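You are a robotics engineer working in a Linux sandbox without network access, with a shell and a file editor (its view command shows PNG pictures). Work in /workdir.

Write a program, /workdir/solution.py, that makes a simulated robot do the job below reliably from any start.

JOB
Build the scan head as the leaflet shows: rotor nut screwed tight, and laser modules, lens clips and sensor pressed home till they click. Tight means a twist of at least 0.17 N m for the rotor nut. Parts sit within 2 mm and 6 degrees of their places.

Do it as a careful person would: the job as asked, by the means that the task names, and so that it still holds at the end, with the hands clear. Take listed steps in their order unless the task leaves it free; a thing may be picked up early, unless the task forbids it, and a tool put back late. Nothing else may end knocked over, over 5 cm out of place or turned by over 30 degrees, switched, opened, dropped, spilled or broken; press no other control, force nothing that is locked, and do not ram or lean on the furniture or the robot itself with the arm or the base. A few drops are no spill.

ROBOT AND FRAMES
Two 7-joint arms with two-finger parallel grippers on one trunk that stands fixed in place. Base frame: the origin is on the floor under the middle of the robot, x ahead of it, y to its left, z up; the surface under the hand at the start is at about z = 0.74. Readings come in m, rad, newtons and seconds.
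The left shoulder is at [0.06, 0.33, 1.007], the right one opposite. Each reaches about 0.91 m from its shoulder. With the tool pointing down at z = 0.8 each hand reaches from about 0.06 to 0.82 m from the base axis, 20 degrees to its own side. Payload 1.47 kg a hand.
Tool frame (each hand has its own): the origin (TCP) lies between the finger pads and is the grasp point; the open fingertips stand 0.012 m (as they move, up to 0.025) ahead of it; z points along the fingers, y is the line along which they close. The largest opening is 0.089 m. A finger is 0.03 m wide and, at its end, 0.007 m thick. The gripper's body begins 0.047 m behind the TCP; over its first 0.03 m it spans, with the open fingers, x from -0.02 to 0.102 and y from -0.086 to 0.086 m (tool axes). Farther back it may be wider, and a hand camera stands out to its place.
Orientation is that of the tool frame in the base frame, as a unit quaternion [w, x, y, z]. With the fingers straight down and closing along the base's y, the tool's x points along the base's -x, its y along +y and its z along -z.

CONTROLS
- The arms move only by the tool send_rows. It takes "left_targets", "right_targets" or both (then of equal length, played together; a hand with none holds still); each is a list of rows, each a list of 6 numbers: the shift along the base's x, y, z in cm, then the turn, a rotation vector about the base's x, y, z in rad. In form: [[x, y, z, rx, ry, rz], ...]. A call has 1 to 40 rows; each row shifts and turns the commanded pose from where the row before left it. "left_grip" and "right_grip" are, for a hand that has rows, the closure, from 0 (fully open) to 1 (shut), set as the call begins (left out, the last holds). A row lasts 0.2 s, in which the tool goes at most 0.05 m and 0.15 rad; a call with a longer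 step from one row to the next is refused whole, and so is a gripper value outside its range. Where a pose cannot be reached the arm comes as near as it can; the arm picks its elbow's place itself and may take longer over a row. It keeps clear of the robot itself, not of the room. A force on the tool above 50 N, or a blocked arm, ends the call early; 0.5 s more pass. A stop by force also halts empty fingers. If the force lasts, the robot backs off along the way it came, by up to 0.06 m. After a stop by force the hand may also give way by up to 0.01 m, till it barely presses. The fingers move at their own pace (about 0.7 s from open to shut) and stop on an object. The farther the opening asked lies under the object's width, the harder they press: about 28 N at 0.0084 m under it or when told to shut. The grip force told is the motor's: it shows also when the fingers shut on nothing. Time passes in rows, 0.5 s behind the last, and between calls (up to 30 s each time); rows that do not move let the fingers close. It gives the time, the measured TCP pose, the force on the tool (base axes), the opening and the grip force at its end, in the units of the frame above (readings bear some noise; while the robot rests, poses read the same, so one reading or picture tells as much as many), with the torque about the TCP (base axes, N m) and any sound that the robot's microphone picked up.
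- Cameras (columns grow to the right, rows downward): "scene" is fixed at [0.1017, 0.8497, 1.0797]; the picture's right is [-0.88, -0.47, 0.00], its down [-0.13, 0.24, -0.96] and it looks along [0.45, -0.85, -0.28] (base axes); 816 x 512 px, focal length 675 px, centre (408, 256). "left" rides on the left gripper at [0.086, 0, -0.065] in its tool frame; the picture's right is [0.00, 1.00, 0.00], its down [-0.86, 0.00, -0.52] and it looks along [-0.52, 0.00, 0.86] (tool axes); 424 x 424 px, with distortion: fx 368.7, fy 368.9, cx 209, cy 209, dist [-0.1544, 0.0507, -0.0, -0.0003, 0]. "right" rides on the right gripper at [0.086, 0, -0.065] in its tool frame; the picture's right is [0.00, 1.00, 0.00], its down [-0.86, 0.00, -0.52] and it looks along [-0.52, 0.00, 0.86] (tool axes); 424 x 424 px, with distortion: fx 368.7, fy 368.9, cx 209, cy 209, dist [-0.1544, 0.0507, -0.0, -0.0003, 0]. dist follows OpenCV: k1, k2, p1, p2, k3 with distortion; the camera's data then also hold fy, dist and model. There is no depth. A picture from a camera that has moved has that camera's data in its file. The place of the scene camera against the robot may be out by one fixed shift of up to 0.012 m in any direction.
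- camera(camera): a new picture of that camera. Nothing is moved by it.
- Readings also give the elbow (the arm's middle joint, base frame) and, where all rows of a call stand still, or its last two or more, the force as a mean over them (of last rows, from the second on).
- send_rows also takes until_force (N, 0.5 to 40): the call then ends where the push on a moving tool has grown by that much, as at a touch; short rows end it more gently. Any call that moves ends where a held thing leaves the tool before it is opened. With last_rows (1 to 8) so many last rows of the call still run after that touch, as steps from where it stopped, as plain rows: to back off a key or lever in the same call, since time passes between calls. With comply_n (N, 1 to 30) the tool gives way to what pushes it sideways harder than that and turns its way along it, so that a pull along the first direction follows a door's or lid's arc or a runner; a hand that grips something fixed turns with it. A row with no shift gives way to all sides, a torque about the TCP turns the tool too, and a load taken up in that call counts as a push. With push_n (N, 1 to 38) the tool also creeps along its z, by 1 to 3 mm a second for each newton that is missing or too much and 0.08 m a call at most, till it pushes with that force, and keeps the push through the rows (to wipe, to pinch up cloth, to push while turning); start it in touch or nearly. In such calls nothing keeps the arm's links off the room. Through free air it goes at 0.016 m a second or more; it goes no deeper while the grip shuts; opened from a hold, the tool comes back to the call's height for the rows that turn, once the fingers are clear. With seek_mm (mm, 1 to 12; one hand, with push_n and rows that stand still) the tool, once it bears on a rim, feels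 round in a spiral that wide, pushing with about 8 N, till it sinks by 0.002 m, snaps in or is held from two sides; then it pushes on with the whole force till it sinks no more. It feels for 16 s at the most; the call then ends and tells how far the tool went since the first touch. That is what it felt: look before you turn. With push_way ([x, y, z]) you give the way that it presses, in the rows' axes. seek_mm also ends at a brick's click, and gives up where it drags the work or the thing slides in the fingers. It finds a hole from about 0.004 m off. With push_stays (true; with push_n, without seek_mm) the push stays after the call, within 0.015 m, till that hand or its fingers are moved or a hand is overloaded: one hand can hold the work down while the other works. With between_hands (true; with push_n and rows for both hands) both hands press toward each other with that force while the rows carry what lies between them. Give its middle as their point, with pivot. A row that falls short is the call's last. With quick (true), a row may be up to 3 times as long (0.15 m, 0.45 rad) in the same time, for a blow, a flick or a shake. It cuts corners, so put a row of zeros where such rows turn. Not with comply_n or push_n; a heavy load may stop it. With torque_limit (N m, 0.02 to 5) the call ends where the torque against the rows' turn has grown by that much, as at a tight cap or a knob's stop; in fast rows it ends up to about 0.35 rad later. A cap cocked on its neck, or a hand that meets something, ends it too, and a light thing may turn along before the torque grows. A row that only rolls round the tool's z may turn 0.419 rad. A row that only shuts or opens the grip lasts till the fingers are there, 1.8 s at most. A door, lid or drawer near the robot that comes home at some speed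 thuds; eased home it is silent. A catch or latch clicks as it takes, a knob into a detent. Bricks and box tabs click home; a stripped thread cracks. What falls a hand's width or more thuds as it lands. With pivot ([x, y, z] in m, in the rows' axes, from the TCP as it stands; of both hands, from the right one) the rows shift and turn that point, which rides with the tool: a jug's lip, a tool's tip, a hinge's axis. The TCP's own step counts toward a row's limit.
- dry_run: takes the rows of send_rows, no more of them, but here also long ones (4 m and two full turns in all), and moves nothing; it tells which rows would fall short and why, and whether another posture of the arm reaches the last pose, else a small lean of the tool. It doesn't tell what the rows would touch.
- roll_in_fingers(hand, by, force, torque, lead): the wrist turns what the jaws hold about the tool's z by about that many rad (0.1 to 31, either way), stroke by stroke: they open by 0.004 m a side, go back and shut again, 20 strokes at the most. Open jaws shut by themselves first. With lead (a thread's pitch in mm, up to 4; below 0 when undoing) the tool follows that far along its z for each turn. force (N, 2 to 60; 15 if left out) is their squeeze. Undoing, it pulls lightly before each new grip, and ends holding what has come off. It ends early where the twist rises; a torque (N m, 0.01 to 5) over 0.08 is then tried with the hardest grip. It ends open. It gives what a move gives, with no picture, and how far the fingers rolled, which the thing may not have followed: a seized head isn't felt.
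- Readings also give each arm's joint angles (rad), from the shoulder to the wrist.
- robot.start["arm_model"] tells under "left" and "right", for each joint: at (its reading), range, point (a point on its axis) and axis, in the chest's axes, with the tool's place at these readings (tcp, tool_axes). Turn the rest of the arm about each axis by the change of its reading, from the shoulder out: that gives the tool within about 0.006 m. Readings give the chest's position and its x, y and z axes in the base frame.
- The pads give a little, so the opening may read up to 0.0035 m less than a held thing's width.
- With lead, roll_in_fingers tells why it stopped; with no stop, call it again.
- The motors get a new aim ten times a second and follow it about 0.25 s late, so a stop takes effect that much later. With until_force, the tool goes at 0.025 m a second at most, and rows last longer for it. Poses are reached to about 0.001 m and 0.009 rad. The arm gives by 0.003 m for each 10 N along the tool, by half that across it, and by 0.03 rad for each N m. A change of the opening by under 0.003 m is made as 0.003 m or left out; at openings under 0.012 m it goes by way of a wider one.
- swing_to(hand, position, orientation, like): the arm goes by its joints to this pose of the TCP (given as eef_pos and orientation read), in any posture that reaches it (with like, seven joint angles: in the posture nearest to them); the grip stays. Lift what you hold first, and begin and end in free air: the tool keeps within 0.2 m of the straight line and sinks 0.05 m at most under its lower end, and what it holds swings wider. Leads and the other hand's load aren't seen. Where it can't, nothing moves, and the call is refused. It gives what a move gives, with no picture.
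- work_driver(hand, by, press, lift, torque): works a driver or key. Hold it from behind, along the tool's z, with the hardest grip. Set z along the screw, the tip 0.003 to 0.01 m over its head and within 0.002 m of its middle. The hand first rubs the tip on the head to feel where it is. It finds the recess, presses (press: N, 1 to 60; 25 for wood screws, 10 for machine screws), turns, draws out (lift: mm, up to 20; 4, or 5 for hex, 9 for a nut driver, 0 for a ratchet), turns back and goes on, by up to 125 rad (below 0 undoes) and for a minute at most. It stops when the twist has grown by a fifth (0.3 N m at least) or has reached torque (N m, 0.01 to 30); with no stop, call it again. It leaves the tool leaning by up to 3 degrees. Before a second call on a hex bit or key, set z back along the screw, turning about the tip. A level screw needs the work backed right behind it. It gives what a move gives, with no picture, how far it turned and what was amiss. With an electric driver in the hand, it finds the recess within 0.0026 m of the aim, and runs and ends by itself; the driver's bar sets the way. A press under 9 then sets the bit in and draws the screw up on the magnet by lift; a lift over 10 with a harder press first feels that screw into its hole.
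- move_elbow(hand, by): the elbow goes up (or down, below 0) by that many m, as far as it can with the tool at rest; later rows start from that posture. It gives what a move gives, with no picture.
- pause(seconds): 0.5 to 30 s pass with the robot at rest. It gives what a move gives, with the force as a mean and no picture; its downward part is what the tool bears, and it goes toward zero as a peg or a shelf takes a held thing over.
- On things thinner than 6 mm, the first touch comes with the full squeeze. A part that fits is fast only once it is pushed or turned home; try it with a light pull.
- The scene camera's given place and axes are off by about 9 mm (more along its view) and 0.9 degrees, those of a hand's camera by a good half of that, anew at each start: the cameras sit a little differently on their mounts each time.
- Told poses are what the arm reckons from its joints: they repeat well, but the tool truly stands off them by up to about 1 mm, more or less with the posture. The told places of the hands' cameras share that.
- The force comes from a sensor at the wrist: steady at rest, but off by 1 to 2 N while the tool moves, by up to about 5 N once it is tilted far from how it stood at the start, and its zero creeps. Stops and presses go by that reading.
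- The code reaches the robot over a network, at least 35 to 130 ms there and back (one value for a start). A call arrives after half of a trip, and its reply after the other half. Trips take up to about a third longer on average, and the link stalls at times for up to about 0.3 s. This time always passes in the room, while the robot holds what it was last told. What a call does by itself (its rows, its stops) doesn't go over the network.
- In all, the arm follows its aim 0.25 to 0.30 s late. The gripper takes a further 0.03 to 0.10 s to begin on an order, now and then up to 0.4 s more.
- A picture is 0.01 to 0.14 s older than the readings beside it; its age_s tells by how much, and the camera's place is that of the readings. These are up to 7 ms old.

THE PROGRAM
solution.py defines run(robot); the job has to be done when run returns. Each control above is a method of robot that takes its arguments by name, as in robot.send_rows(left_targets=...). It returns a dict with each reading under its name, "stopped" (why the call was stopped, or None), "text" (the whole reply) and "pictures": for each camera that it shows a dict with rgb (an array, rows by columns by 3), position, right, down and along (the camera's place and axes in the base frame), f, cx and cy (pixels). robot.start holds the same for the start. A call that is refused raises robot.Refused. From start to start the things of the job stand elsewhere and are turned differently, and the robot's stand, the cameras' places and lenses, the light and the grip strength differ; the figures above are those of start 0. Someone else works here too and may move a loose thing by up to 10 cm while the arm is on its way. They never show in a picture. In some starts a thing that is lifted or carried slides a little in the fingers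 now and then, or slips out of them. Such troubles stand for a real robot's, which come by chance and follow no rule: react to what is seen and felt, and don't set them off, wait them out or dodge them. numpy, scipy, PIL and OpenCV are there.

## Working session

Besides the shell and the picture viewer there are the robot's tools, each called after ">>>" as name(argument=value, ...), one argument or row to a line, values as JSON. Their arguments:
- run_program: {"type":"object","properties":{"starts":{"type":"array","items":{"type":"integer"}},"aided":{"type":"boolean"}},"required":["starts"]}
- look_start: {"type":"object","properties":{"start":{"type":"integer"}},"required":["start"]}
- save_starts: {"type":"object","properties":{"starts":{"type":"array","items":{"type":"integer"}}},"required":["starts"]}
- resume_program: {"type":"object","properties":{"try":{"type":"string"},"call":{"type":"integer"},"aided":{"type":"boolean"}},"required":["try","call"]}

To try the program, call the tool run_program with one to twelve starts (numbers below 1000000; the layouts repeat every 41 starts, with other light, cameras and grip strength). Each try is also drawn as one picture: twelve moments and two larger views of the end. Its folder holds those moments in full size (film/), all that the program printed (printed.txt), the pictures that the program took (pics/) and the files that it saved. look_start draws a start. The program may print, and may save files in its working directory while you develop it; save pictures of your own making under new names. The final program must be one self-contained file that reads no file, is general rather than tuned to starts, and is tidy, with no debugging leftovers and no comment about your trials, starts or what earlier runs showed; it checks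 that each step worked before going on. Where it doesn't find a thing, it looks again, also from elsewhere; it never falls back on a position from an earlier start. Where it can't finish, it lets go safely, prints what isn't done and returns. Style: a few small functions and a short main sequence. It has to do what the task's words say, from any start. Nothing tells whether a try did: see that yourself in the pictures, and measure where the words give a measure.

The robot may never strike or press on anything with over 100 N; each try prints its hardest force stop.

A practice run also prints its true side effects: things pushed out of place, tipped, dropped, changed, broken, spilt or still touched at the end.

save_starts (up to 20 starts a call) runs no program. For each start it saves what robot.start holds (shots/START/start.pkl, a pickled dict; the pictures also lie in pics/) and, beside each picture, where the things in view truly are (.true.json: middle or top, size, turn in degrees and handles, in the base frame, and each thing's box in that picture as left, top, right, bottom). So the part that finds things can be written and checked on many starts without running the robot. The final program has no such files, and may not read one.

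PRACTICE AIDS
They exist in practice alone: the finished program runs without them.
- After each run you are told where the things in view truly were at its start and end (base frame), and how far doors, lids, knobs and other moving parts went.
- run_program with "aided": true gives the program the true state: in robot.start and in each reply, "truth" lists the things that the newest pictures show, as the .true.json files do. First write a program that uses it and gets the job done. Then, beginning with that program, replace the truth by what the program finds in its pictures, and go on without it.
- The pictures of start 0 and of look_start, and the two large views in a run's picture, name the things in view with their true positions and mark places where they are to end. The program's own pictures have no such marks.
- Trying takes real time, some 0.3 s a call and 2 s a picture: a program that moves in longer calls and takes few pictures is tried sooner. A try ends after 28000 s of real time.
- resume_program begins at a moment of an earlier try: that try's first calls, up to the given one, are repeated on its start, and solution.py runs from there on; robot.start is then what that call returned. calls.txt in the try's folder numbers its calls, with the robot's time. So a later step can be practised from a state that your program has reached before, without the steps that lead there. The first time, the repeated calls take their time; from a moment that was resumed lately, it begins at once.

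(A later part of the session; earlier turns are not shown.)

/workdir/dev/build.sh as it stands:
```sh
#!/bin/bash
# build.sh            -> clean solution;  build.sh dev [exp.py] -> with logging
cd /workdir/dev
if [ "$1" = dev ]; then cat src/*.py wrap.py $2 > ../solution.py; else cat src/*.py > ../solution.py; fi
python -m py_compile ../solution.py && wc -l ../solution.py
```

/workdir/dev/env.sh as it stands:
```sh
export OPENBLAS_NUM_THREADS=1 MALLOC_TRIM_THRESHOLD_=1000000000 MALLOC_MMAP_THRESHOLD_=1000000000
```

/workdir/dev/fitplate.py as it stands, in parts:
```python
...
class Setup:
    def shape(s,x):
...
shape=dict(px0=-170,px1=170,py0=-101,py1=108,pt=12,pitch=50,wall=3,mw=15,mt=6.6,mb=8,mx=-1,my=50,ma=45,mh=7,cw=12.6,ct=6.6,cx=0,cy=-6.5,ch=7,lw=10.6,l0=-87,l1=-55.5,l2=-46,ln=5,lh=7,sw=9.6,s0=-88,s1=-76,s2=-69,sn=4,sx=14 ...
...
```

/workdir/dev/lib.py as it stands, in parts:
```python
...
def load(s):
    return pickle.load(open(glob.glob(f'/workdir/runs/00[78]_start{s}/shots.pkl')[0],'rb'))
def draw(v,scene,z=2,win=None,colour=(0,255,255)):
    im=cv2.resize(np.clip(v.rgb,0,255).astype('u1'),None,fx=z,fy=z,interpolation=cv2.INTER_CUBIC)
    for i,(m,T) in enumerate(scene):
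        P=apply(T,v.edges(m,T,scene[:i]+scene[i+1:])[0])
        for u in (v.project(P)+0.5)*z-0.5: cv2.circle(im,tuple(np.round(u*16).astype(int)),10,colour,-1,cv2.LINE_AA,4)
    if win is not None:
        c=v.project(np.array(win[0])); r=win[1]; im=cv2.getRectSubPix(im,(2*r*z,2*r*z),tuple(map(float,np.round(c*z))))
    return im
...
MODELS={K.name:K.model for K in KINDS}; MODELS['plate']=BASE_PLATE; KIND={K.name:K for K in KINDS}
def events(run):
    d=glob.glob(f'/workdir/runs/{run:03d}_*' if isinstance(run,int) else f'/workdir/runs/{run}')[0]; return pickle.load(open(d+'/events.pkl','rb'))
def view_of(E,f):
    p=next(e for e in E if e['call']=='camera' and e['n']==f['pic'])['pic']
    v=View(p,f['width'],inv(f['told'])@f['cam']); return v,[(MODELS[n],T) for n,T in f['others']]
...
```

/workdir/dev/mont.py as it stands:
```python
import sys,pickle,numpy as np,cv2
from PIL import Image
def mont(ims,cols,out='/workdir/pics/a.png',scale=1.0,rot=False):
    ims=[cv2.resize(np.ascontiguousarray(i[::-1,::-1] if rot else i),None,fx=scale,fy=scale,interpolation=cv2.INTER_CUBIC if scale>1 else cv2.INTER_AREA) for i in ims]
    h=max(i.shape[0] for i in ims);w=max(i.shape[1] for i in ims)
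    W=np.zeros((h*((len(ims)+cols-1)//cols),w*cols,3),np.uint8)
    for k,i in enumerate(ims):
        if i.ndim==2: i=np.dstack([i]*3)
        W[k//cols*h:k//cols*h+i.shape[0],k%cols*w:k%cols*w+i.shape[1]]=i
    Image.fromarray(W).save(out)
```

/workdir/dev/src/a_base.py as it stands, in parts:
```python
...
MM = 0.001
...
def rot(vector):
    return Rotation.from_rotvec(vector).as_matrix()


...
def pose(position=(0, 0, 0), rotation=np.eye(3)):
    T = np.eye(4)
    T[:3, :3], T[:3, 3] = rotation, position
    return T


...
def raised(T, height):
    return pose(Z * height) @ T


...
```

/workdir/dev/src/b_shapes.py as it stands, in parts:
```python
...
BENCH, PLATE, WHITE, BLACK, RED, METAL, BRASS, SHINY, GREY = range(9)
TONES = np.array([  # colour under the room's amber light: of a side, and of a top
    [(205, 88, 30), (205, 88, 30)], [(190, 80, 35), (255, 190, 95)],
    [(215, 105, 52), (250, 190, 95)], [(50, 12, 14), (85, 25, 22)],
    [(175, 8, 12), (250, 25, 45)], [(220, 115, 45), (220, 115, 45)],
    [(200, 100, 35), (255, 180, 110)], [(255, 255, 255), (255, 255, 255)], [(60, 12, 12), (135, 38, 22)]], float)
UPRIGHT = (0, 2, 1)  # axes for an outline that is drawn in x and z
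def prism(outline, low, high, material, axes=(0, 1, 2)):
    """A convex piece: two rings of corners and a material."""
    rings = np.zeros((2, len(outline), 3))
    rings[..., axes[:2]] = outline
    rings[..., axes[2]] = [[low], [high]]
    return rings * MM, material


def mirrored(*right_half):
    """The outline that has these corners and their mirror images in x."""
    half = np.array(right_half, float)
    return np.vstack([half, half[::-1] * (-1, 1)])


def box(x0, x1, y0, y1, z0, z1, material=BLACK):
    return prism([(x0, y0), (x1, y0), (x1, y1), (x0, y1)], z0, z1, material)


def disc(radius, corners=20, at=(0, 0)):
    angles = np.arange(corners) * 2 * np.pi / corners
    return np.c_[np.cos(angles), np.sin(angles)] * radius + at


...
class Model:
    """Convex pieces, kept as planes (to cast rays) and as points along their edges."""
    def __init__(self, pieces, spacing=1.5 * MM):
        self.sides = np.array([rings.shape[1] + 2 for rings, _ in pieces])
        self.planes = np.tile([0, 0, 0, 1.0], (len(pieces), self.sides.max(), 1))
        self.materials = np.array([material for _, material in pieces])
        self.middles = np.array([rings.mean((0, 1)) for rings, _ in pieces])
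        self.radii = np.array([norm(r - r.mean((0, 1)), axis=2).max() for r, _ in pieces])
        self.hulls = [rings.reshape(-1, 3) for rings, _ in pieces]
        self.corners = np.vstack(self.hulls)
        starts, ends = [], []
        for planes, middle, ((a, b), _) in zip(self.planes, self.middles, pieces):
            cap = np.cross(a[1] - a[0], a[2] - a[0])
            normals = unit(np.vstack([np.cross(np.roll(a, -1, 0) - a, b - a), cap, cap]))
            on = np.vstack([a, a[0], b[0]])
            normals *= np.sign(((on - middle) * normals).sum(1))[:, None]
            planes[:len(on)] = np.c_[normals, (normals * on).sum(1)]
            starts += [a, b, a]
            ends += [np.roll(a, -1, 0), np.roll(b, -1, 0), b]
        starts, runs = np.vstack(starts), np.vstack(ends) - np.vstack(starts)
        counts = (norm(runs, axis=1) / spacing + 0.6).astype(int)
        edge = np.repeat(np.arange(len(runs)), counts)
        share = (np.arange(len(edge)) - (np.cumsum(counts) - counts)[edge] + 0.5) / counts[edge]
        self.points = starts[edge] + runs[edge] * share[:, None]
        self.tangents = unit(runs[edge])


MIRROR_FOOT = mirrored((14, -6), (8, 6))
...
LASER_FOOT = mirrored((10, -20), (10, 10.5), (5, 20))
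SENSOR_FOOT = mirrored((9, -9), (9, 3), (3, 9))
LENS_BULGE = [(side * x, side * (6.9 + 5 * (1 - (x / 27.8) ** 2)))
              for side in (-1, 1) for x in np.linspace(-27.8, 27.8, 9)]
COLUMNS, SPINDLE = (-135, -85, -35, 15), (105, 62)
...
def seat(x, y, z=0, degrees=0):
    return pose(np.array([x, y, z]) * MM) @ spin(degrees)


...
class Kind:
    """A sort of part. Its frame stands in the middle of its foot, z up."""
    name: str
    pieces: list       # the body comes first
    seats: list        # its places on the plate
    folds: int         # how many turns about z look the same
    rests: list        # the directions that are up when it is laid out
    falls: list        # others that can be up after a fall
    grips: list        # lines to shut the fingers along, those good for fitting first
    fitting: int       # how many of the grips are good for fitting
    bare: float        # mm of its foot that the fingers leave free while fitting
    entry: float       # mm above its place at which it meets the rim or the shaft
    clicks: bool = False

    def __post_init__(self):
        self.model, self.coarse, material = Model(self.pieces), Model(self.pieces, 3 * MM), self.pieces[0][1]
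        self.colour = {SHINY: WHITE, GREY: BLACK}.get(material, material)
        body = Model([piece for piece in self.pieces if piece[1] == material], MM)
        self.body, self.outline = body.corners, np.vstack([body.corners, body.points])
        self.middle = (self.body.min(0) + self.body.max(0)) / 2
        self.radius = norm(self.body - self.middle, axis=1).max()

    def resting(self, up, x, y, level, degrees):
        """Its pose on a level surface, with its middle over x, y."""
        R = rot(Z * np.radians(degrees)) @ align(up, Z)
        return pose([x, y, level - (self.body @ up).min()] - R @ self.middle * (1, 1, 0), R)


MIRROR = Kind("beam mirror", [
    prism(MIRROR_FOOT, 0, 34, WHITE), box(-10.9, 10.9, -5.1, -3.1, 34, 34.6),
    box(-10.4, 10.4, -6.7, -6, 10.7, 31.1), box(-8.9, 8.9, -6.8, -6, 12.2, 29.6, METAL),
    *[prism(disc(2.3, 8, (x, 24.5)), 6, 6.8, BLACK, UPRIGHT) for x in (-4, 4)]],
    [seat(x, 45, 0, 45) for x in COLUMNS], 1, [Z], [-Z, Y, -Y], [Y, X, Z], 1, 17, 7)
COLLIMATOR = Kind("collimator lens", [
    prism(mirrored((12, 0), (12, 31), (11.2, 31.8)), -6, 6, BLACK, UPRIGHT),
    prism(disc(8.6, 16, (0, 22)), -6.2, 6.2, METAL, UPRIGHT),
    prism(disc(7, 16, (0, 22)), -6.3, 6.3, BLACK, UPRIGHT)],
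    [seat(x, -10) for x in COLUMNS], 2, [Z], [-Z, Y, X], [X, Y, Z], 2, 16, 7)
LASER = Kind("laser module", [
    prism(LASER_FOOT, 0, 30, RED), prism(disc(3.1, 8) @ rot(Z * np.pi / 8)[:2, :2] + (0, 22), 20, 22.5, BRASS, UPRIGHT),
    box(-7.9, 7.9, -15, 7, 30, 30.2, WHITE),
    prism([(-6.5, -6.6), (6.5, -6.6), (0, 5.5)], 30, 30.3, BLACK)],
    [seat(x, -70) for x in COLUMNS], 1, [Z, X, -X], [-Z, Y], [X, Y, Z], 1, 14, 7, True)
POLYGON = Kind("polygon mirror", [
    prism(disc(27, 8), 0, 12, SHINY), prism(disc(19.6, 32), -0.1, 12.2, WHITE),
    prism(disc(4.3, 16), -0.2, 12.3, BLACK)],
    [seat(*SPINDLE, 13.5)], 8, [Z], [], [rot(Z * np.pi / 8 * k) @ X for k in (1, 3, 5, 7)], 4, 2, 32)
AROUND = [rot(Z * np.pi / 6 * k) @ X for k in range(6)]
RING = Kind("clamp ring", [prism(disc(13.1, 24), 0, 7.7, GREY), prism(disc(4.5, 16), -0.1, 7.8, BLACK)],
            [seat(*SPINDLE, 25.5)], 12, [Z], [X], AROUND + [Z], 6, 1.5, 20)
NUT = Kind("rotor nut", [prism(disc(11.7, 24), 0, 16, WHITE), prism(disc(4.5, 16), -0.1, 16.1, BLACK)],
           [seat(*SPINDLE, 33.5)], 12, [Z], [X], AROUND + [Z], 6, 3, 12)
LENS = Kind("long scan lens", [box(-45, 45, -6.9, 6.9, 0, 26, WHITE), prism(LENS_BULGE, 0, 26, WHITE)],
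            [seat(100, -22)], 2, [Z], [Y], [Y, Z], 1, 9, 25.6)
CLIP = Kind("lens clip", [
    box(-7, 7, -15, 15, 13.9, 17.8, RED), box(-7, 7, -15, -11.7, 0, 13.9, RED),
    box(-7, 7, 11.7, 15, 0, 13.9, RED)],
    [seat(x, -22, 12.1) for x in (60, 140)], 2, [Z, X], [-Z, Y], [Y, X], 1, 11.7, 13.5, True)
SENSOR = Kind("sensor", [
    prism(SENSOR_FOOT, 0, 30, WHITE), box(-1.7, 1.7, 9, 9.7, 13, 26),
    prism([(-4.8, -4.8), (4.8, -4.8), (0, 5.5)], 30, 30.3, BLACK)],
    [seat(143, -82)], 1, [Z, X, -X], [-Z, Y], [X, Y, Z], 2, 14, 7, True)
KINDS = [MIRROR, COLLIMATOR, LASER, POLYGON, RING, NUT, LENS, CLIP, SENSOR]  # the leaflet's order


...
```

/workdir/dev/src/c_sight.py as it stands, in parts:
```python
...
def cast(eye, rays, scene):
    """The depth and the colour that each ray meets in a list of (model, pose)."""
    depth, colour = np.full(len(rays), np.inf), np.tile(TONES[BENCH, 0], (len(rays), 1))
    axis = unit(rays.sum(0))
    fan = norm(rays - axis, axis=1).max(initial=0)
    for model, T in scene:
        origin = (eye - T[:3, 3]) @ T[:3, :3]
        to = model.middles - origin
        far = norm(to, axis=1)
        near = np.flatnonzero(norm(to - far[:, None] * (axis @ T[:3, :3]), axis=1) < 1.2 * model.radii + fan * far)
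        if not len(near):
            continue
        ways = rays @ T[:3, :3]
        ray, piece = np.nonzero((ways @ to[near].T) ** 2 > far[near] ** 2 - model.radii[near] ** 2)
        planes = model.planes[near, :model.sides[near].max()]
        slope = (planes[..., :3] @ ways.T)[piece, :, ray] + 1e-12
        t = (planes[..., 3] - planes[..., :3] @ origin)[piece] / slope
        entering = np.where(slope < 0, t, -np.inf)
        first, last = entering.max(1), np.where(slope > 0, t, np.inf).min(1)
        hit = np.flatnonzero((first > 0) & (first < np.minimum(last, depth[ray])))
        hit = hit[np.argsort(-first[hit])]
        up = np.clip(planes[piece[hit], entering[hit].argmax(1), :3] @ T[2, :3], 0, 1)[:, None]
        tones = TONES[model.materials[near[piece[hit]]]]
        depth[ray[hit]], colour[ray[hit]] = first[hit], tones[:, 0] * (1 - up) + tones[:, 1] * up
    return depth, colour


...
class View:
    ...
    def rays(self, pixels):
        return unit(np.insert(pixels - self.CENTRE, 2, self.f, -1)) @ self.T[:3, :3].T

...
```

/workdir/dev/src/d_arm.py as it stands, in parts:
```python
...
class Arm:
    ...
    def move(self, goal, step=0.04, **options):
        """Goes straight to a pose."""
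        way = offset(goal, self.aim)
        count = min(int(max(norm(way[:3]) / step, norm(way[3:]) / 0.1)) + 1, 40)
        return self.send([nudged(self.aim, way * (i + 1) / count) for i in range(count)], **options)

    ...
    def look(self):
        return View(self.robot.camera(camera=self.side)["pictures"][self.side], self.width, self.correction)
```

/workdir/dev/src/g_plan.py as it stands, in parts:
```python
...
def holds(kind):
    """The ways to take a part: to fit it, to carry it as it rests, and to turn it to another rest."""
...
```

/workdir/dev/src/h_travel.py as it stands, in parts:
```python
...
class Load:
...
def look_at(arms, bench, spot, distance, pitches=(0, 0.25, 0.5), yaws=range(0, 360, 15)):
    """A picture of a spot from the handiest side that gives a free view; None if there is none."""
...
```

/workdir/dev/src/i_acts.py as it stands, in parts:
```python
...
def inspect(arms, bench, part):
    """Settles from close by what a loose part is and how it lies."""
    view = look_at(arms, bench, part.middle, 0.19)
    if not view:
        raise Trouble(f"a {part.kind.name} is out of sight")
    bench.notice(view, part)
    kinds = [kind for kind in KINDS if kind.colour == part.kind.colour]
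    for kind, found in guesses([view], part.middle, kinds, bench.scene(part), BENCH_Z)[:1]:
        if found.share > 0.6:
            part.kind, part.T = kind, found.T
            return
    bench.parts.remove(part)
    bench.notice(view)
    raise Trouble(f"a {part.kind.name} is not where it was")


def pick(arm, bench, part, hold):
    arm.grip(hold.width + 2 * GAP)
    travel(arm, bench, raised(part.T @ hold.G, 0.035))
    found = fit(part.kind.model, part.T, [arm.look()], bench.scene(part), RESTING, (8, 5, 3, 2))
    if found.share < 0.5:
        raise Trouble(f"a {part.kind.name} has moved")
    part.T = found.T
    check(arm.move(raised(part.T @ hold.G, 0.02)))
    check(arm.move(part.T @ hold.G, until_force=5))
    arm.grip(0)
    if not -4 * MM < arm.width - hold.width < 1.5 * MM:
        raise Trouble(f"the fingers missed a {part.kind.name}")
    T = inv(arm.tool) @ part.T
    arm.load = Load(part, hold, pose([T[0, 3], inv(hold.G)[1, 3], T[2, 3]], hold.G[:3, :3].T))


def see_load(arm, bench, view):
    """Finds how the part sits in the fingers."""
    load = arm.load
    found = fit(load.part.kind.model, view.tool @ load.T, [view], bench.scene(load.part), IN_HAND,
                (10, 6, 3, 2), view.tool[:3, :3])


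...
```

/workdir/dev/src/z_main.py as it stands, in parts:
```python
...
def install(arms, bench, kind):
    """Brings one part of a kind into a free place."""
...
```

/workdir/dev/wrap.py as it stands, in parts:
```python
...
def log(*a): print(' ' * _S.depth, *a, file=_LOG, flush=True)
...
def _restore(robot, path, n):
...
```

```bash
cd /workdir/dev; python - <<'E'
p='src/c_sight.py'; s=open(p).read()
a=s.index("        near = np.flatnonzero(norm(to"); b=s.index("    return depth, colour")
s=s[:a]+'''        aside = norm(to - far[:, None] * (axis @ T[:3, :3]), axis=1)
        for piece in np.flatnonzero(aside < 1.2 * model.radii + fan * far):
            ray = np.flatnonzero((rays @ (T[:3, :3] @ to[piece])) ** 2 > far[piece] ** 2 - model.radii[piece] ** 2)
            if len(ray):
                planes, (side, top) = model.planes[piece], TONES[model.materials[piece]]
                normals = planes[:, :3] @ T[:3, :3].T
                slope = normals @ rays[ray].T + 1e-12
                t = (planes[:, 3] - planes[:, :3] @ origin)[:, None] / slope
                entering = np.where(slope < 0, t, -np.inf)
                first, last = entering.max(0), np.where(slope > 0, t, np.inf).min(0)
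                hit = (first > 0) & (first < np.minimum(last, depth[ray]))
                up = np.maximum(normals[entering[:, hit].argmax(0), 2:], 0)
                depth[ray[hit]], colour[ray[hit]] = first[hit], side + up * (top - side)
'''+s[b:]
open(p,'w').write(s)
p='src/b_shapes.py'; s=open(p).read()
s=s.replace("""        self.sides = np.array([rings.shape[1] + 2 for rings, _ in pieces])
        self.planes = np.tile([0, 0, 0, 1.0], (len(pieces), self.sides.max(), 1))
""","")
s=s.replace("""        starts, ends = [], []
        for planes, middle, ((a, b), _) in zip(self.planes, self.middles, pieces):""","""        self.planes, starts, ends = [], [], []
        for middle, ((a, b), _) in zip(self.middles, pieces):""")
s=s.replace("planes[:len(on)] = np.c_[normals, (normals * on).sum(1)]","self.planes.append(np.c_[normals, (normals * on).sum(1)])")
s=s.replace("[seat(x, -10) for x in COLUMNS], 2, [Z], [-Z, Y, X], [X, Y, Z], 2, 16, 7)","[seat(x, -10) for x in COLUMNS], 2, [Z], [-Z, Y, X], [X, Y, Z], 1, 16, 7)")
open(p,'w').write(s)
p='src/i_acts.py'; s=open(p).read()
s=s.replace("""    view = look_at(arms, bench, part.middle, 0.19)
""","""    top = np.degrees(np.arctan2(part.T[1, 2], part.T[0, 2])) + np.add.outer((0, 180), range(-40, 41, 20)).ravel()
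    view = abs(part.T[2, 2]) < 0.5 and look_at(arms, bench, part.middle, 0.19, (0, 0.2), top)
    view = view or look_at(arms, bench, part.middle, 0.19)
""")
s=s.replace("""    arm.load = Load(part, hold, pose([T[0, 3], inv(hold.G)[1, 3], T[2, 3]], hold.G[:3, :3].T))
""","""    arm.load = Load(part, hold, pose([T[0, 3], inv(hold.G)[1, 3], T[2, 3]], hold.G[:3, :3].T))
    see_load(arm, bench, arm.look())
    arm.move(raised(arm.aim, 0.03))
    see_load(arm, bench, arm.look())
""")
open(p,'w').write(s)
E
cat > x1.py <<'E'
def experiment(robot):
    arms, bench = _restore(robot, '/workdir/runs/010_start0/states.pkl', 214)
    for kind in (LASER,):
        for _ in range(4): install(arms, bench, kind)
E
./build.sh dev x1.py
```

```text
1213 ../solution.py
```

>>> resume_program(
  try="010_start0",
  call=214,
  aided=true,
)

```text
start 0: the program ran to its end; ended at 528 s after 9 calls; force stops 0; side effects: scan laser is still touched; picture: runs/011_start0/film.png
truly, at the start (base frame, m): collimator lens middle [0.319, 0.276, 0.756], turned -169.0 degrees; beam mirror middle [0.499, 0.381, 0.757], turned 56.0 degrees; collimator lens middle [0.24, 0.176, 0.756], turned 94.0 degrees; beam mirror middle [0.588, 0.023, 0.757], turned -124.0 degrees; collimator lens middle [0.557, 0.19, 0.756], turned -3.0 degrees; beam mirror middle [0.578, 0.065, 0.757], turned 0.0 degrees; collimator lens middle [0.405, 0.356, 0.756], turned 149.0 degrees; beam mirror middle [0.605, 0.156, 0.757], turned 11.0 degrees; polygon mirror middle [0.289, -0.193, 0.746], turned -94.0 degrees; clamp ring middle [0.25, -0.026, 0.744], turned -175.0 degrees; long scan lens middle [0.394, -0.151, 0.753], turned -62.0 degrees; laser module middle [0.344, 0.348, 0.75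], turned 34.0 degrees; laser module middle [0.702, 0.305, 0.75], turned -136.0 degrees; laser module middle [0.581, 0.262, 0.75], turned -44.0 degrees; laser module middle [0.258, 0.355, 0.75], turned -103.0 degrees; rotor nut middle [0.493, -0.135, 0.748], turned 56.0 degrees
truly, at the end (base frame, m): collimator lens middle [0.39, 0.115, 0.77], turned 90.0 degrees; beam mirror middle [0.445, 0.215, 0.771], turned -45.0 degrees; collimator lens middle [0.39, 0.165, 0.77], turned -90.0 degrees; beam mirror middle [0.445, 0.115, 0.771], turned -45.0 degrees; collimator lens middle [0.39, 0.215, 0.77], turned 90.0 degrees; beam mirror middle [0.445, 0.065, 0.771], turned -45.0 degrees; collimator lens middle [0.39, 0.065, 0.77], turned -90.0 degrees; beam mirror middle [0.445, 0.165, 0.771], turned -45.0 degrees; polygon mirror middle [0.289, -0.193, 0.746], turned -94.0 degrees; clamp ring middle [0.25, -0.026, 0.744], turned -175.0 degrees; long scan lens middle [0.394, -0.151, 0.753], turned -62.0 degrees; laser module middle [0.344, 0.348, 0.75], turned 34.0 degrees; laser module middle [0.702, 0.305, 0.75], turned -136.0 degrees; laser module middle [0.579, 0.263, 0.75], turned -25.0 degrees; laser module middle [0.258, 0.355, 0.75], turned -103.0 degrees; rotor nut middle [0.493, -0.135, 0.748], turned 56.0 degrees

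  File "solution.py", line 1150, in g
    r = f(*a, **k)
  File "solution.py", line 1094, in install
    pick(step.arm, bench, part, step.hold)
    ~~~~^^^^^^^^^^^^^^^^^^^^^^^^^^^^^^^^^^
  File "solution.py", line 1150, in g
    r = f(*a, **k)
  File "solution.py", line 1023, in pick
    raise Trouble(f"the fingers missed a {part.kind.name}")
<run_path>.Trouble: the fingers missed a laser module
```

```bash
cd /workdir; cut -c1-250 runs/011_*/log.txt | grep -v '^ *>' | head -90
```

```text
   step ('left', 'lean', 25, 65, 'w', 0.04, 'place', None, 3.42, 'at [579.85 262.68 749.58] up [1. 0. 0.] to [416.1  319.74 740.  ]')
   #217 send l 1 {'left_grip': 0.44} t=521 p=[580.5 275.7 847.4] F=[-0.2 -0.1 -0.5] M=[ 0.01 -0.04  0.01] w=50.0  
   #219 send l 1 {'until_force': 8} t=524 p=[589.2 273.6 806.1] F=[ 0.3 -0.5 -0.4] M=[ 0.05  0.03 -0.03] w=50.0  
   fit[pick] pic#220 share=0.89/187 moved=[ 0.46  0.61  0.39  0.43 -0.41  0.33] truth-prior=[ 1.15 -0.68  0.42] tilt=90 yaw=-44.0
   #222 send l 1 {'until_force': 5} t=527 p=[588.9 274.4 772.1] F=[ 0.4 -0.4 -0.3] M=[ 0.03  0.05 -0.02] w=50.0  
   #223 send l 1 {'left_grip': 1.0} t=528 p=[589.  274.4 772.5] F=[ 0.4 -0.4 -0.2] M=[ 0.03  0.05 -0.02] w=42.8  
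   TROUBLE pick the fingers missed a laser module
  TROUBLE install the fingers missed a laser module
 Traceback (most recent call last):
  File "solution.py", line 1204, in run
    globals().get('experiment', _run)(robot)
    ~~~~~~~~~~~~~~~~~~~~~~~~~~~~~~~~~^^^^^^^
  File "solution.py", line 1213, in experiment
    for _ in range(4): install(arms, bench, kind)
                       ~~~~~~~^^^^^^^^^^^^^^^^^^^
  File "solution.py", line 1150, in g
    r = f(*a, **k)
  File "solution.py", line 1094, in install
    pick(step.arm, bench, part, step.hold)
    ~~~~^^^^^^^^^^^^^^^^^^^^^^^^^^^^^^^^^^
  File "solution.py", line 1150, in g
    r = f(*a, **k)
  File "solution.py", line 1023, in pick
    raise Trouble(f"the fingers missed a {part.kind.name}")
<run_path>.Trouble: the fingers missed a laser module

 END n=223 t=528.1 real=99 cpu=10
```

```bash
cd /workdir; ls runs/011_start0/film; cd dev; . ./env.sh; python - <<'E'
exec(open('lib.py').read())
E=events(11)
f=[e for e in E if e['call']=='fit' and e['caller']=='pick'][-1]
v,o=view_of(E,f); m=MODELS[f['model']]
print([ (np.round(h.G[:3,3]*1e3,1),np.round(h.G[:3,2],2)) for h in holds(LASER) if h.width>0.039 and abs(abs(h.G[0,2])-0.906)<0.01])
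r=[e for e in E if e['n']==223][0]['reply']; tool=pose(r['left_eef_pos'],Rotation.from_quat(np.roll(r['left_orientation'],-1)).as_matrix())
print(inv(f['T'])@tool*[1,1,1,1e3])
mont([draw(v,[(m,f['T'])],2)],1,out='/workdir/pics/b.png')
E
```

```text
00_294s.png
01_316s.png
02_337s.png
03_356s.png
04_376s.png
05_403s.png
06_403s.png
07_424s.png
08_449s.png
09_474s.png
10_504s.png
11_528s.png
[(array([11.9,  0. , 27.2]), array([-0.91,  0.  , -0.42])), (array([20.7,  0. , 24.7]), array([-0.91,  0.  , -0.42])), (array([21.8,  0. , 29.6]), array([-0.91,  0.  , -0.42])), (array([20.7,  0. ,  5.3]), array([-0.91,  0.  ,  0.42])), (array([11.9,  0. ,  2.8]), array([-0.91,  0.  ,  0.42])), (array([21.8,  0. ,  0.4]), array([-0.91,  0.  ,  0.42])), (array([-20.7,   0. ,   5.3]), array([0.91, 0.  , 0.42])), (array([-11.9,   0. ,   2.8]), array([0.91, 0.  , 0.42])), (array([-21.8,   0. ,   0.4]), array([0.91, 0.  , 0.42])), (array([-11.9,   0. ,  27.2]), array([ 0.91,  0.  , -0.42])), (array([-20.7,   0. ,  24.7]), array([ 0.91,  0.  , -0.42])), (array([-21.8,   0. ,  29.6]), array([ 0.91,  0.  , -0.42])), (array([-11.9,   0. ,  27.2]), array([ 0.91,  0.  , -0.42])), (array([-20.7,   0. ,  24.7]), array([ 0.91,  0.  , -0.42])), (array([-21.8,   0. ,  29.6]), array([ 0.91,  0.  , -0.42])), (array([-20.7,   0. ,   5.3]), array([0.91, 0.  , 0.42])), (array([-11.9,   0. ,   2.8]), array([0.91, 0.  , 0.42])), (array([-21.8,   0. ,   0.4]), array([0.91, 0.  , 0.42])), (array([20.7,  0. ,  5.3]), array([-0.91,  0.  ,  0.42])), (array([11.9,  0. ,  2.8]), array([-0.91,  0.  ,  0.42])), (array([21.8,  0. ,  0.4]), array([-0.91,  0.  ,  0.42])), (array([11.9,  0. , 27.2]), array([-0.91,  0.  , -0.42])), (array([20.7,  0. , 24.7]), array([-0.91,  0.  , -0.42])), (array([21.8,  0. , 29.6]), array([-0.91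,  0.  , -0.42]))]
[[  -0.42   -0.     -0.91   22.17]
 [  -0.      1.     -0.     -0.31]
 [   0.91    0.     -0.42   29.41]
 [   0.      0.      0.   1000.  ]]
```

View /workdir/runs/011_start0/film.png

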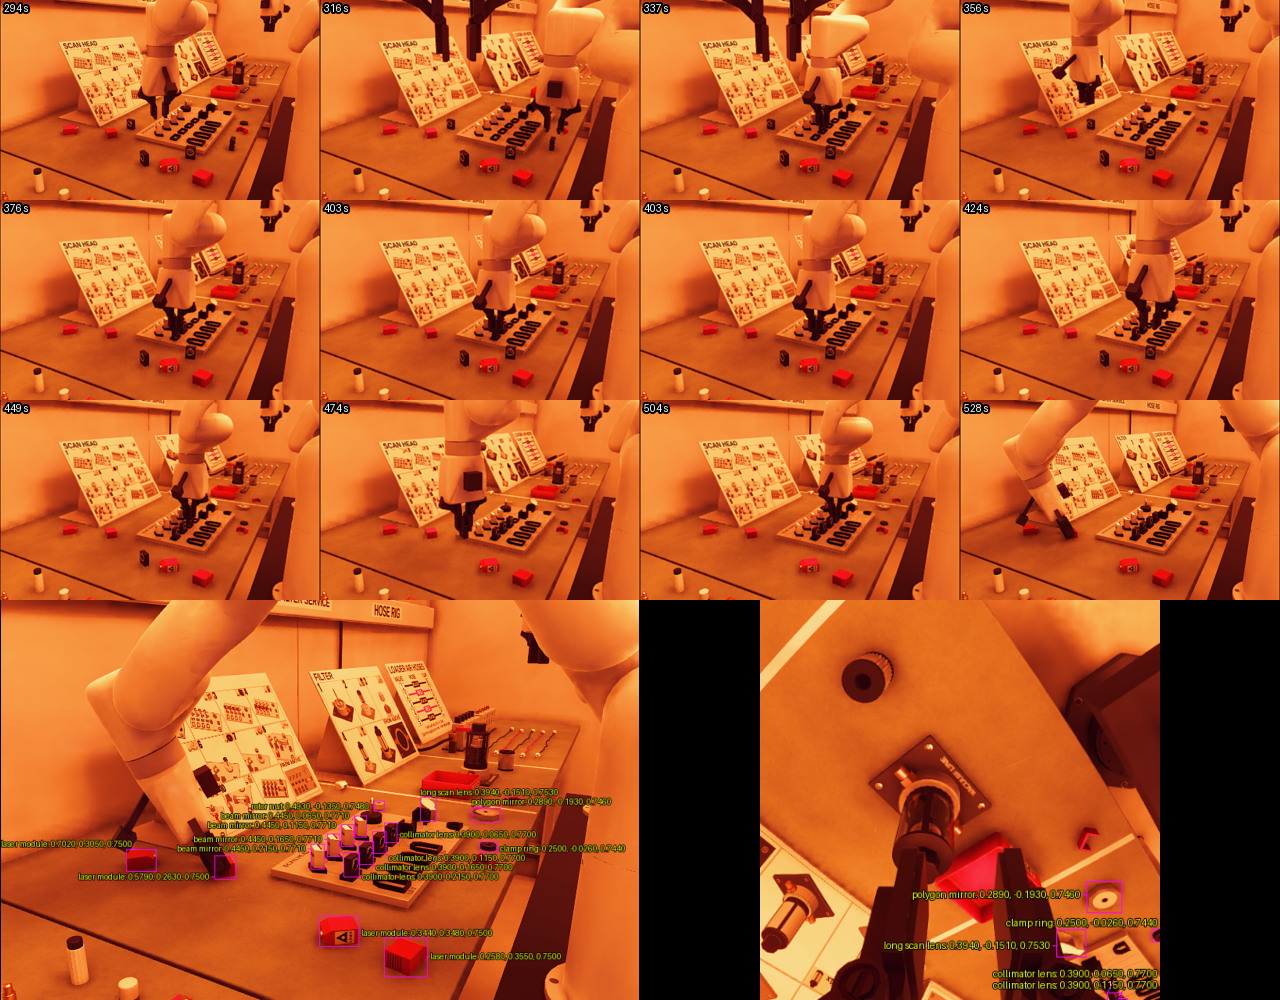

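```bash
cd /workdir/dev; cat > x1.py <<'E'
def experiment(robot):
    r=robot.camera(camera='left'); log([t for t in r['truth'] if 'laser' in t['name']])
    robot.send_rows(left_targets=[[0,0,2,0,0,0]])
    r=robot.camera(camera='left'); log([t for t in r['truth'] if 'laser' in t['name']])
E
./build.sh dev x1.py
```

```text
1213 ../solution.py
```

>>> resume_program(
  try="011_start0",
  call=223,
  aided=true,
)

```text
start 0: the program ran to its end; ended at 529 s after 3 calls; force stops 0; side effects: scan laser is still touched; picture: runs/012_start0/film.png
truly, at the start (base frame, m): collimator lens middle [0.319, 0.276, 0.756], turned -169.0 degrees; beam mirror middle [0.499, 0.381, 0.757], turned 56.0 degrees; collimator lens middle [0.24, 0.176, 0.756], turned 94.0 degrees; beam mirror middle [0.588, 0.023, 0.757], turned -124.0 degrees; collimator lens middle [0.557, 0.19, 0.756], turned -3.0 degrees; beam mirror middle [0.578, 0.065, 0.757], turned 0.0 degrees; collimator lens middle [0.405, 0.356, 0.756], turned 149.0 degrees; beam mirror middle [0.605, 0.156, 0.757], turned 11.0 degrees; polygon mirror middle [0.289, -0.193, 0.746], turned -94.0 degrees; clamp ring middle [0.25, -0.026, 0.744], turned -175.0 degrees; long scan lens middle [0.394, -0.151, 0.753], turned -62.0 degrees; laser module middle [0.344, 0.348, 0.75], turned 34.0 degrees; laser module middle [0.702, 0.305, 0.75], turned -136.0 degrees; laser module middle [0.581, 0.262, 0.75], turned -44.0 degrees; laser module middle [0.258, 0.355, 0.75], turned -103.0 degrees; rotor nut middle [0.493, -0.135, 0.748], turned 56.0 degrees
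truly, at the end (base frame, m): collimator lens middle [0.39, 0.115, 0.77], turned 90.0 degrees; beam mirror middle [0.445, 0.215, 0.771], turned -45.0 degrees; collimator lens middle [0.39, 0.165, 0.77], turned -90.0 degrees; beam mirror middle [0.445, 0.115, 0.771], turned -45.0 degrees; collimator lens middle [0.39, 0.215, 0.77], turned 90.0 degrees; beam mirror middle [0.445, 0.065, 0.771], turned -45.0 degrees; collimator lens middle [0.39, 0.065, 0.77], turned -90.0 degrees; beam mirror middle [0.445, 0.165, 0.771], turned -45.0 degrees; polygon mirror middle [0.289, -0.193, 0.746], turned -94.0 degrees; clamp ring middle [0.25, -0.026, 0.744], turned -175.0 degrees; long scan lens middle [0.394, -0.151, 0.753], turned -62.0 degrees; laser module middle [0.344, 0.348, 0.75], turned 34.0 degrees; laser module middle [0.702, 0.305, 0.75], turned -136.0 degrees; laser module middle [0.58, 0.263, 0.769], turned -20.0 degrees; laser module middle [0.258, 0.355, 0.75], turned -103.0 degrees; rotor nut middle [0.493, -0.135, 0.748], turned 56.0 degrees
```

```bash
cd /workdir; cut -c1-450 runs/012_*/log.txt | grep -v '^ *>' | head; cd dev; . ./env.sh; python - <<'E'
exec(open('lib.py').read())
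E=events(11); f=[e for e in E if e['call']=='fit' and e['caller']=='pick'][-1]; print(np.degrees(np.arctan2(f['T'][1,1],f['T'][0,1])))
mont([[e for e in E if e['call']=='camera'][-1]['pic']['rgb']]+[e['pic']['rgb'] for e in events(12) if e['call']=='camera'],3,scale=1.3)
E
```

```text
 [{'name': 'laser module', 'centre': [0.344, 0.348, 0.75], 'size': [0.02, 0.043, 0.03], 'yaw': 34.0, 'tilt': 90, 'foot_top_z': [0.74, 0.76]}, {'name': 'laser module', 'centre': [0.702, 0.305, 0.75], 'size': [0.02, 0.043, 0.03], 'yaw': -136.0, 'tilt': 90, 'foot_top_z': [0.74, 0.76]}, {'name': 'laser module', 'centre': [0.579, 0.263, 0.75], 'size': [0.02, 0.043, 0.03], 'yaw': -25.0, 'tilt': 90, 'foot_top_z': [0.74, 0.76]}, {'name': 'laser module', 
 [{'name': 'laser module', 'centre': [0.344, 0.348, 0.75], 'size': [0.02, 0.043, 0.03], 'yaw': 34.0, 'tilt': 90, 'foot_top_z': [0.74, 0.76]}, {'name': 'laser module', 'centre': [0.702, 0.305, 0.75], 'size': [0.02, 0.043, 0.03], 'yaw': -136.0, 'tilt': 90, 'foot_top_z': [0.74, 0.76]}, {'name': 'laser module', 'centre': [0.58, 0.263, 0.769], 'size': [0.02, 0.043, 0.03], 'yaw': -20.0, 'tilt': 90, 'foot_top_z': [0.759, 0.78]}, {'name': 'laser module',
 END n=3 t=529.1 real=5 cpu=0
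-40.154756547943634
```

View /workdir/pics/a.png

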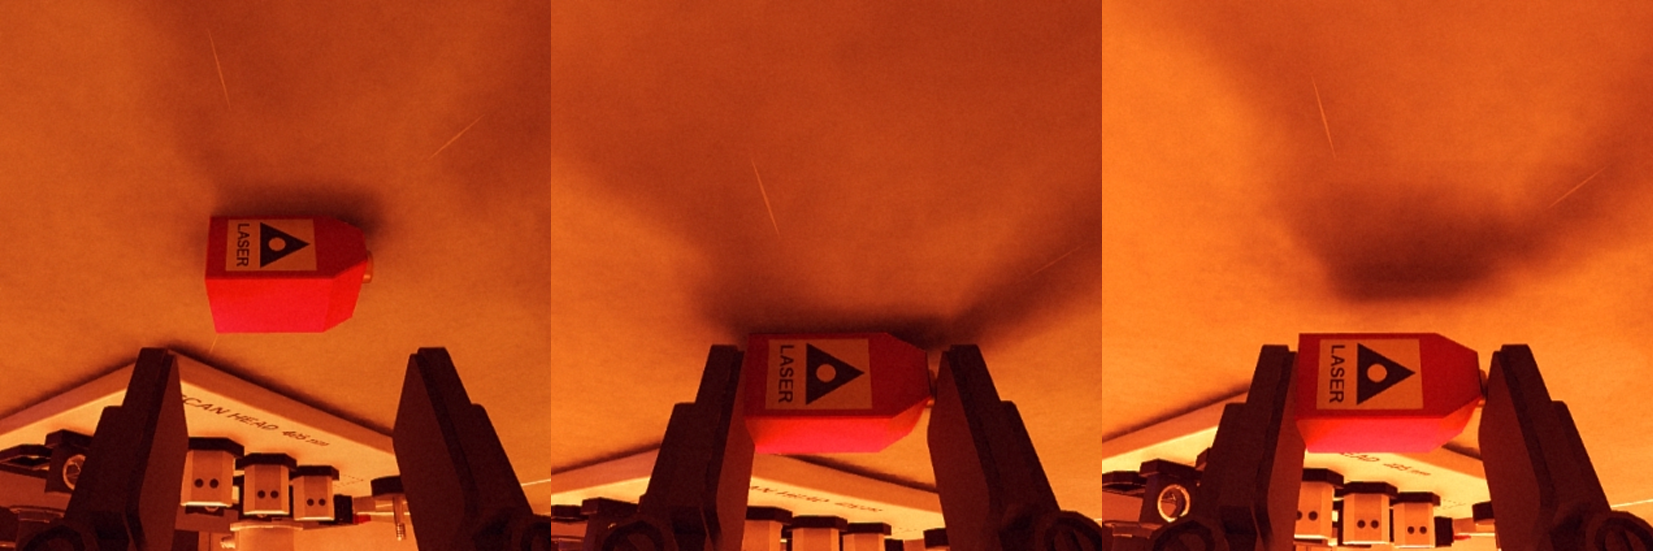

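```bash
cd /workdir/dev; . ./env.sh; python - <<'E'
exec(open('lib.py').read())
sz={}
for s in range(4):
    for p in load(s)[1]:
        for t in p['truth']: sz[t['name']]=t['size']
print(sz)
p='src/b_shapes.py'; s=open(p).read()
s=s.replace("""    pieces: list       # the body comes first
""","""    solids: list       # what the fingers meet
    marks: list        # what only shows
""")
s=s.replace("""        self.model, self.coarse, material = Model(self.pieces), Model(self.pieces, 3 * MM), self.pieces[0][1]
        self.colour = {SHINY: WHITE, GREY: BLACK}.get(material, material)
        body = Model([piece for piece in self.pieces if piece[1] == material], MM)
""","""        pieces, body, material = self.solids + self.marks, Model(self.solids, MM), self.solids[0][1]
        self.model, self.coarse = Model(pieces), Model(pieces, 3 * MM)
        self.colour = {SHINY: WHITE, GREY: BLACK}.get(material, material)
""")
a=s.index('MIRROR = Kind('); b=s.index('KINDS = [')
s=s[:a]+'''MIRROR = Kind(
    "beam mirror", [prism(MIRROR_FOOT, 0, 34, WHITE)],
    [box(-10.9, 10.9, -5.1, -3.1, 34, 34.6), box(-10.4, 10.4, -6.7, -6, 10.7, 31.1),
     box(-8.9, 8.9, -6.8, -6, 12.2, 29.6, METAL),
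     *[prism(disc(2.3, 8, (x, 24.5)), 6, 6.8, BLACK, UPRIGHT) for x in (-4, 4)]],
    [seat(x, 45, 0, 45) for x in COLUMNS], 1, [Z], [-Z, Y, -Y], [Y, X, Z], 1, 17, 7)
COLLIMATOR = Kind(
    "collimator lens", [prism(mirrored((12, 0), (12, 31.2), (11.2, 32)), -6, 6, BLACK, UPRIGHT)],
    [prism(disc(8.6, 16, (0, 22)), -6.2, 6.2, METAL, UPRIGHT), prism(disc(7, 16, (0, 22)), -6.3, 6.3, BLACK, UPRIGHT)],
    [seat(x, -10) for x in COLUMNS], 2, [Z], [-Z, Y, X], [X, Y, Z], 1, 16, 7)
LASER = Kind(
    "laser module", [prism(LASER_FOOT, 0, 30, RED), prism(disc(3.1, 12, (0, 22)), 20, 22.8, BRASS, UPRIGHT)],
    [box(-7.9, 7.9, -15, 7, 30, 30.2, WHITE), prism([(-6.5, -6.6), (6.5, -6.6), (0, 5.5)], 30, 30.3, BLACK)],
    [seat(x, -70) for x in COLUMNS], 1, [Z, X, -X], [-Z, Y], [X, Y, Z], 1, 14, 7, True)
POLYGON = Kind(
    "polygon mirror", [prism(disc(27, 8), 0, 12, SHINY)],
    [prism(disc(19.6, 32), -0.1, 12.2, WHITE), prism(disc(4.3, 16), -0.2, 12.3, BLACK)],
    [seat(*SPINDLE, 13.5)], 8, [Z], [], [rot(Z * np.pi / 8 * k) @ X for k in (1, 3, 5, 7)], 4, 2, 32)
AROUND = [rot(Z * np.pi / 6 * k) @ X for k in range(6)]
RING = Kind(
    "clamp ring", [prism(disc(13.1, 24), 0, 7.7, GREY)], [prism(disc(4.5, 16), -0.1, 7.8, BLACK)],
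    [seat(*SPINDLE, 25.5)], 12, [Z], [X], AROUND + [Z], 6, 1.5, 20)
NUT = Kind(
    "rotor nut", [prism(disc(11.7, 24), 0, 16, WHITE)], [prism(disc(4.5, 16), -0.1, 16.1, BLACK)],
    [seat(*SPINDLE, 33.5)], 12, [Z], [X], AROUND + [Z], 6, 3, 12)
LENS = Kind(
    "long scan lens", [box(-45, 45, -6.9, 6.9, 0, 26, WHITE), prism(LENS_BULGE, 0, 26, WHITE)], [],
    [seat(100, -22)], 2, [Z], [Y], [Y, Z], 1, 9, 25.6)
CLIP = Kind(
    "lens clip", [box(-7, 7, -15, 15, 13.9, 17.8, RED), *[box(-7, 7, y, y + 3.3, 0, 13.9, RED) for y in (-15, 11.7)]], [],
    [seat(x, -22, 12.1) for x in (60, 140)], 2, [Z, X], [-Z, Y], [Y, X], 1, 11.7, 13.5, True)
SENSOR = Kind(
    "sensor", [prism(SENSOR_FOOT, 0, 30, WHITE)],
    [box(-1.7, 1.7, 9, 9.7, 13, 26), prism([(-4.8, -4.8), (4.8, -4.8), (0, 5.5)], 30, 30.3, BLACK)],
    [seat(143, -82)], 1, [Z, X, -X], [-Z, Y], [X, Y, Z], 2, 14, 7, True)
'''+s[b:]
open(p,'w').write(s)
E
cat > x1.py <<'E'
def experiment(robot):
    arms, bench = _restore(robot, '/workdir/runs/010_start0/states.pkl', 214)
    for kind in (LASER,):
        for _ in range(4): install(arms, bench, kind)
E
./build.sh dev x1.py
```

```text
{'collimator lens': [0.024, 0.012, 0.032], 'beam mirror': [0.028, 0.012, 0.034], 'polygon mirror': [0.054, 0.054, 0.012], 'clamp ring': [0.026, 0.025, 0.008], 'long scan lens': [0.09, 0.024, 0.026], 'laser module': [0.02, 0.043, 0.03], 'rotor nut': [0.024, 0.024, 0.016], 'lens clip': [0.014, 0.03, 0.018], 'beam sensor': [0.018, 0.018, 0.03]}
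1215 ../solution.py
```

>>> resume_program(
  try="010_start0",
  call=214,
  aided=true,
)

```text
start 0: the program ran to its end; ended at 530 s after 14 calls; force stops 0; side effects: scan laser is still touched; picture: runs/013_start0/film.png
truly, at the start (base frame, m): collimator lens middle [0.319, 0.276, 0.756], turned -169.0 degrees; beam mirror middle [0.499, 0.381, 0.757], turned 56.0 degrees; collimator lens middle [0.24, 0.176, 0.756], turned 94.0 degrees; beam mirror middle [0.588, 0.023, 0.757], turned -124.0 degrees; collimator lens middle [0.557, 0.19, 0.756], turned -3.0 degrees; beam mirror middle [0.578, 0.065, 0.757], turned 0.0 degrees; collimator lens middle [0.405, 0.356, 0.756], turned 149.0 degrees; beam mirror middle [0.605, 0.156, 0.757], turned 11.0 degrees; polygon mirror middle [0.289, -0.193, 0.746], turned -94.0 degrees; clamp ring middle [0.25, -0.026, 0.744], turned -175.0 degrees; long scan lens middle [0.394, -0.151, 0.753], turned -62.0 degrees; laser module middle [0.344, 0.348, 0.75], turned 34.0 degrees; laser module middle [0.702, 0.305, 0.75], turned -136.0 degrees; laser module middle [0.581, 0.262, 0.75], turned -44.0 degrees; laser module middle [0.258, 0.355, 0.75], turned -103.0 degrees; rotor nut middle [0.493, -0.135, 0.748], turned 56.0 degrees
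truly, at the end (base frame, m): collimator lens middle [0.39, 0.115, 0.77], turned 90.0 degrees; beam mirror middle [0.445, 0.215, 0.771], turned -45.0 degrees; collimator lens middle [0.39, 0.165, 0.77], turned -90.0 degrees; beam mirror middle [0.445, 0.115, 0.771], turned -45.0 degrees; collimator lens middle [0.39, 0.215, 0.77], turned 90.0 degrees; beam mirror middle [0.445, 0.065, 0.771], turned -45.0 degrees; collimator lens middle [0.39, 0.065, 0.77], turned -90.0 degrees; beam mirror middle [0.445, 0.165, 0.771], turned -45.0 degrees; polygon mirror middle [0.289, -0.193, 0.746], turned -94.0 degrees; clamp ring middle [0.25, -0.026, 0.744], turned -175.0 degrees; long scan lens middle [0.394, -0.151, 0.753], turned -62.0 degrees; laser module middle [0.344, 0.348, 0.75], turned 34.0 degrees; laser module middle [0.702, 0.305, 0.75], turned -136.0 degrees; laser module middle [0.581, 0.263, 0.801], turned -151.0 degrees; laser module middle [0.258, 0.355, 0.75], turned -103.0 degrees; rotor nut middle [0.493, -0.135, 0.748], turned 56.0 degrees
n
    travel(arm, bench, raised(goal, 0.03) @ inv(arm.load.T))
    ~~~~~~^^^^^^^^^^^^^^^^^^^^^^^^^^^^^^^^^^^^^^^^^^^^^^^^^^
  File "solution.py", line 927, in travel
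    check(arm.swing(T, joints))
    ~~~~~^^^^^^^^^^^^^^^^^^^^^^
  File "solution.py", line 914, in check
    raise Trouble(f"a move was stopped: {stopped}")
<run_path>.Trouble: a move was stopped: it found no way there; nothing moved
```

```bash
cd /workdir; cut -c1-230 runs/013_*/log.txt | grep -v '^ *>' | head -48; tail -12 runs/013_*/log.txt | cut -c1-200
```

```text
   step ('left', 'lean', 25, 65, 'w', 0.0428, 'place', None, 3.79, 'at [581.27 261.86 749.62] up [1. 0. 0.] to [416.9  318.59 740.  ]')
   #217 send l 1 {'left_grip': 0.41} t=521 p=[581.  274.9 847.5] F=[-0.1 -0.2 -0.4] M=[ 0.01 -0.04  0.  ] w=52.8  
   #219 send l 1 {'until_force': 8} t=524 p=[589.3 271.6 806.7] F=[ 0.1 -0.5 -0.3] M=[ 0.05  0.02 -0.02] w=52.8  
   fit[pick] pic#220 share=0.85/178 moved=[-0.12  0.3   0.46  0.17 -0.25  0.06] truth-prior=[-0.27  0.14  0.38] tilt=90 yaw=-44.0
   #222 send l 1 {'until_force': 5} t=526 p=[589.1 271.4 772.8] F=[ 0.3 -0.5  0. ] M=[ 0.06  0.04 -0.02] w=52.8  
   #223 send l 1 {'left_grip': 1.0} t=528 p=[589.  271.9 772.4] F=[ 0.2 -0.4 -0.1] M=[ 0.05  0.03 -0.01] w=42.8  
   fit[see_load] pic#224 share=0.79/144 moved=[ 0.23  0.25  0.86  0.14 -0.25  0.35] truth-prior=[-0.52 -0.21  0.66] tilt=90 yaw=40.0
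   fit[see_load] pic#226 share=0.87/166 moved=[-0.16 -0.19  0.71  0.19 -0.2   0.31] truth-prior=[-0.02 -0.55  0.44] tilt=90 yaw=-139.0
   #228 swing_to REFUSED it found no way there; nothing moved
   TROUBLE set_down a move was stopped: it found no way there; nothing moved
  TROUBLE install a move was stopped: it found no way there; nothing moved
 Traceback (most recent call last):
  File "solution.py", line 1206, in run
    globals().get('experiment', _run)(robot)
    ~~~~~~~~~~~~~~~~~~~~~~~~~~~~~~~~~^^^^^^^
  File "solution.py", line 1215, in experiment
    for _ in range(4): install(arms, bench, kind)
                       ~~~~~~~^^^^^^^^^^^^^^^^^^^
  File "solution.py", line 1152, in g
    r = f(*a, **k)
  File "solution.py", line 1099, in install
    set_down(step.arm, bench, step.goal)
    ~~~~~~~~^^^^^^^^^^^^^^^^^^^^^^^^^^^^
  File "solution.py", line 1152, in g
    r = f(*a, **k)
  File "solution.py", line 1048, in set_down
    travel(arm, bench, raised(goal, 0.03) @ inv(arm.load.T))
    ~~~~~~^^^^^^^^^^^^^^^^^^^^^^^^^^^^^^^^^^^^^^^^^^^^^^^^^^
  File "solution.py", line 927, in travel
    check(arm.swing(T, joints))
    ~~~~~^^^^^^^^^^^^^^^^^^^^^^
  File "solution.py", line 914, in check
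    raise Trouble(f"a move was stopped: {stopped}")
<run_path>.Trouble: a move was stopped: it found no way there; nothing moved

 END n=228 t=529.8 real=18 cpu=10
    r = f(*a, **k)
  File "solution.py", line 1048, in set_down
    travel(arm, bench, raised(goal, 0.03) @ inv(arm.load.T))
    ~~~~~~^^^^^^^^^^^^^^^^^^^^^^^^^^^^^^^^^^^^^^^^^^^^^^^^^^
  File "solution.py", line 927, in travel
    check(arm.swing(T, joints))
    ~~~~~^^^^^^^^^^^^^^^^^^^^^^
  File "solution.py", line 914, in check
    raise Trouble(f"a move was stopped: {stopped}")
<run_path>.Trouble: a move was stopped: it found no way there; nothing moved

 END n=228 t=529.8 real=18 cpu=10
```

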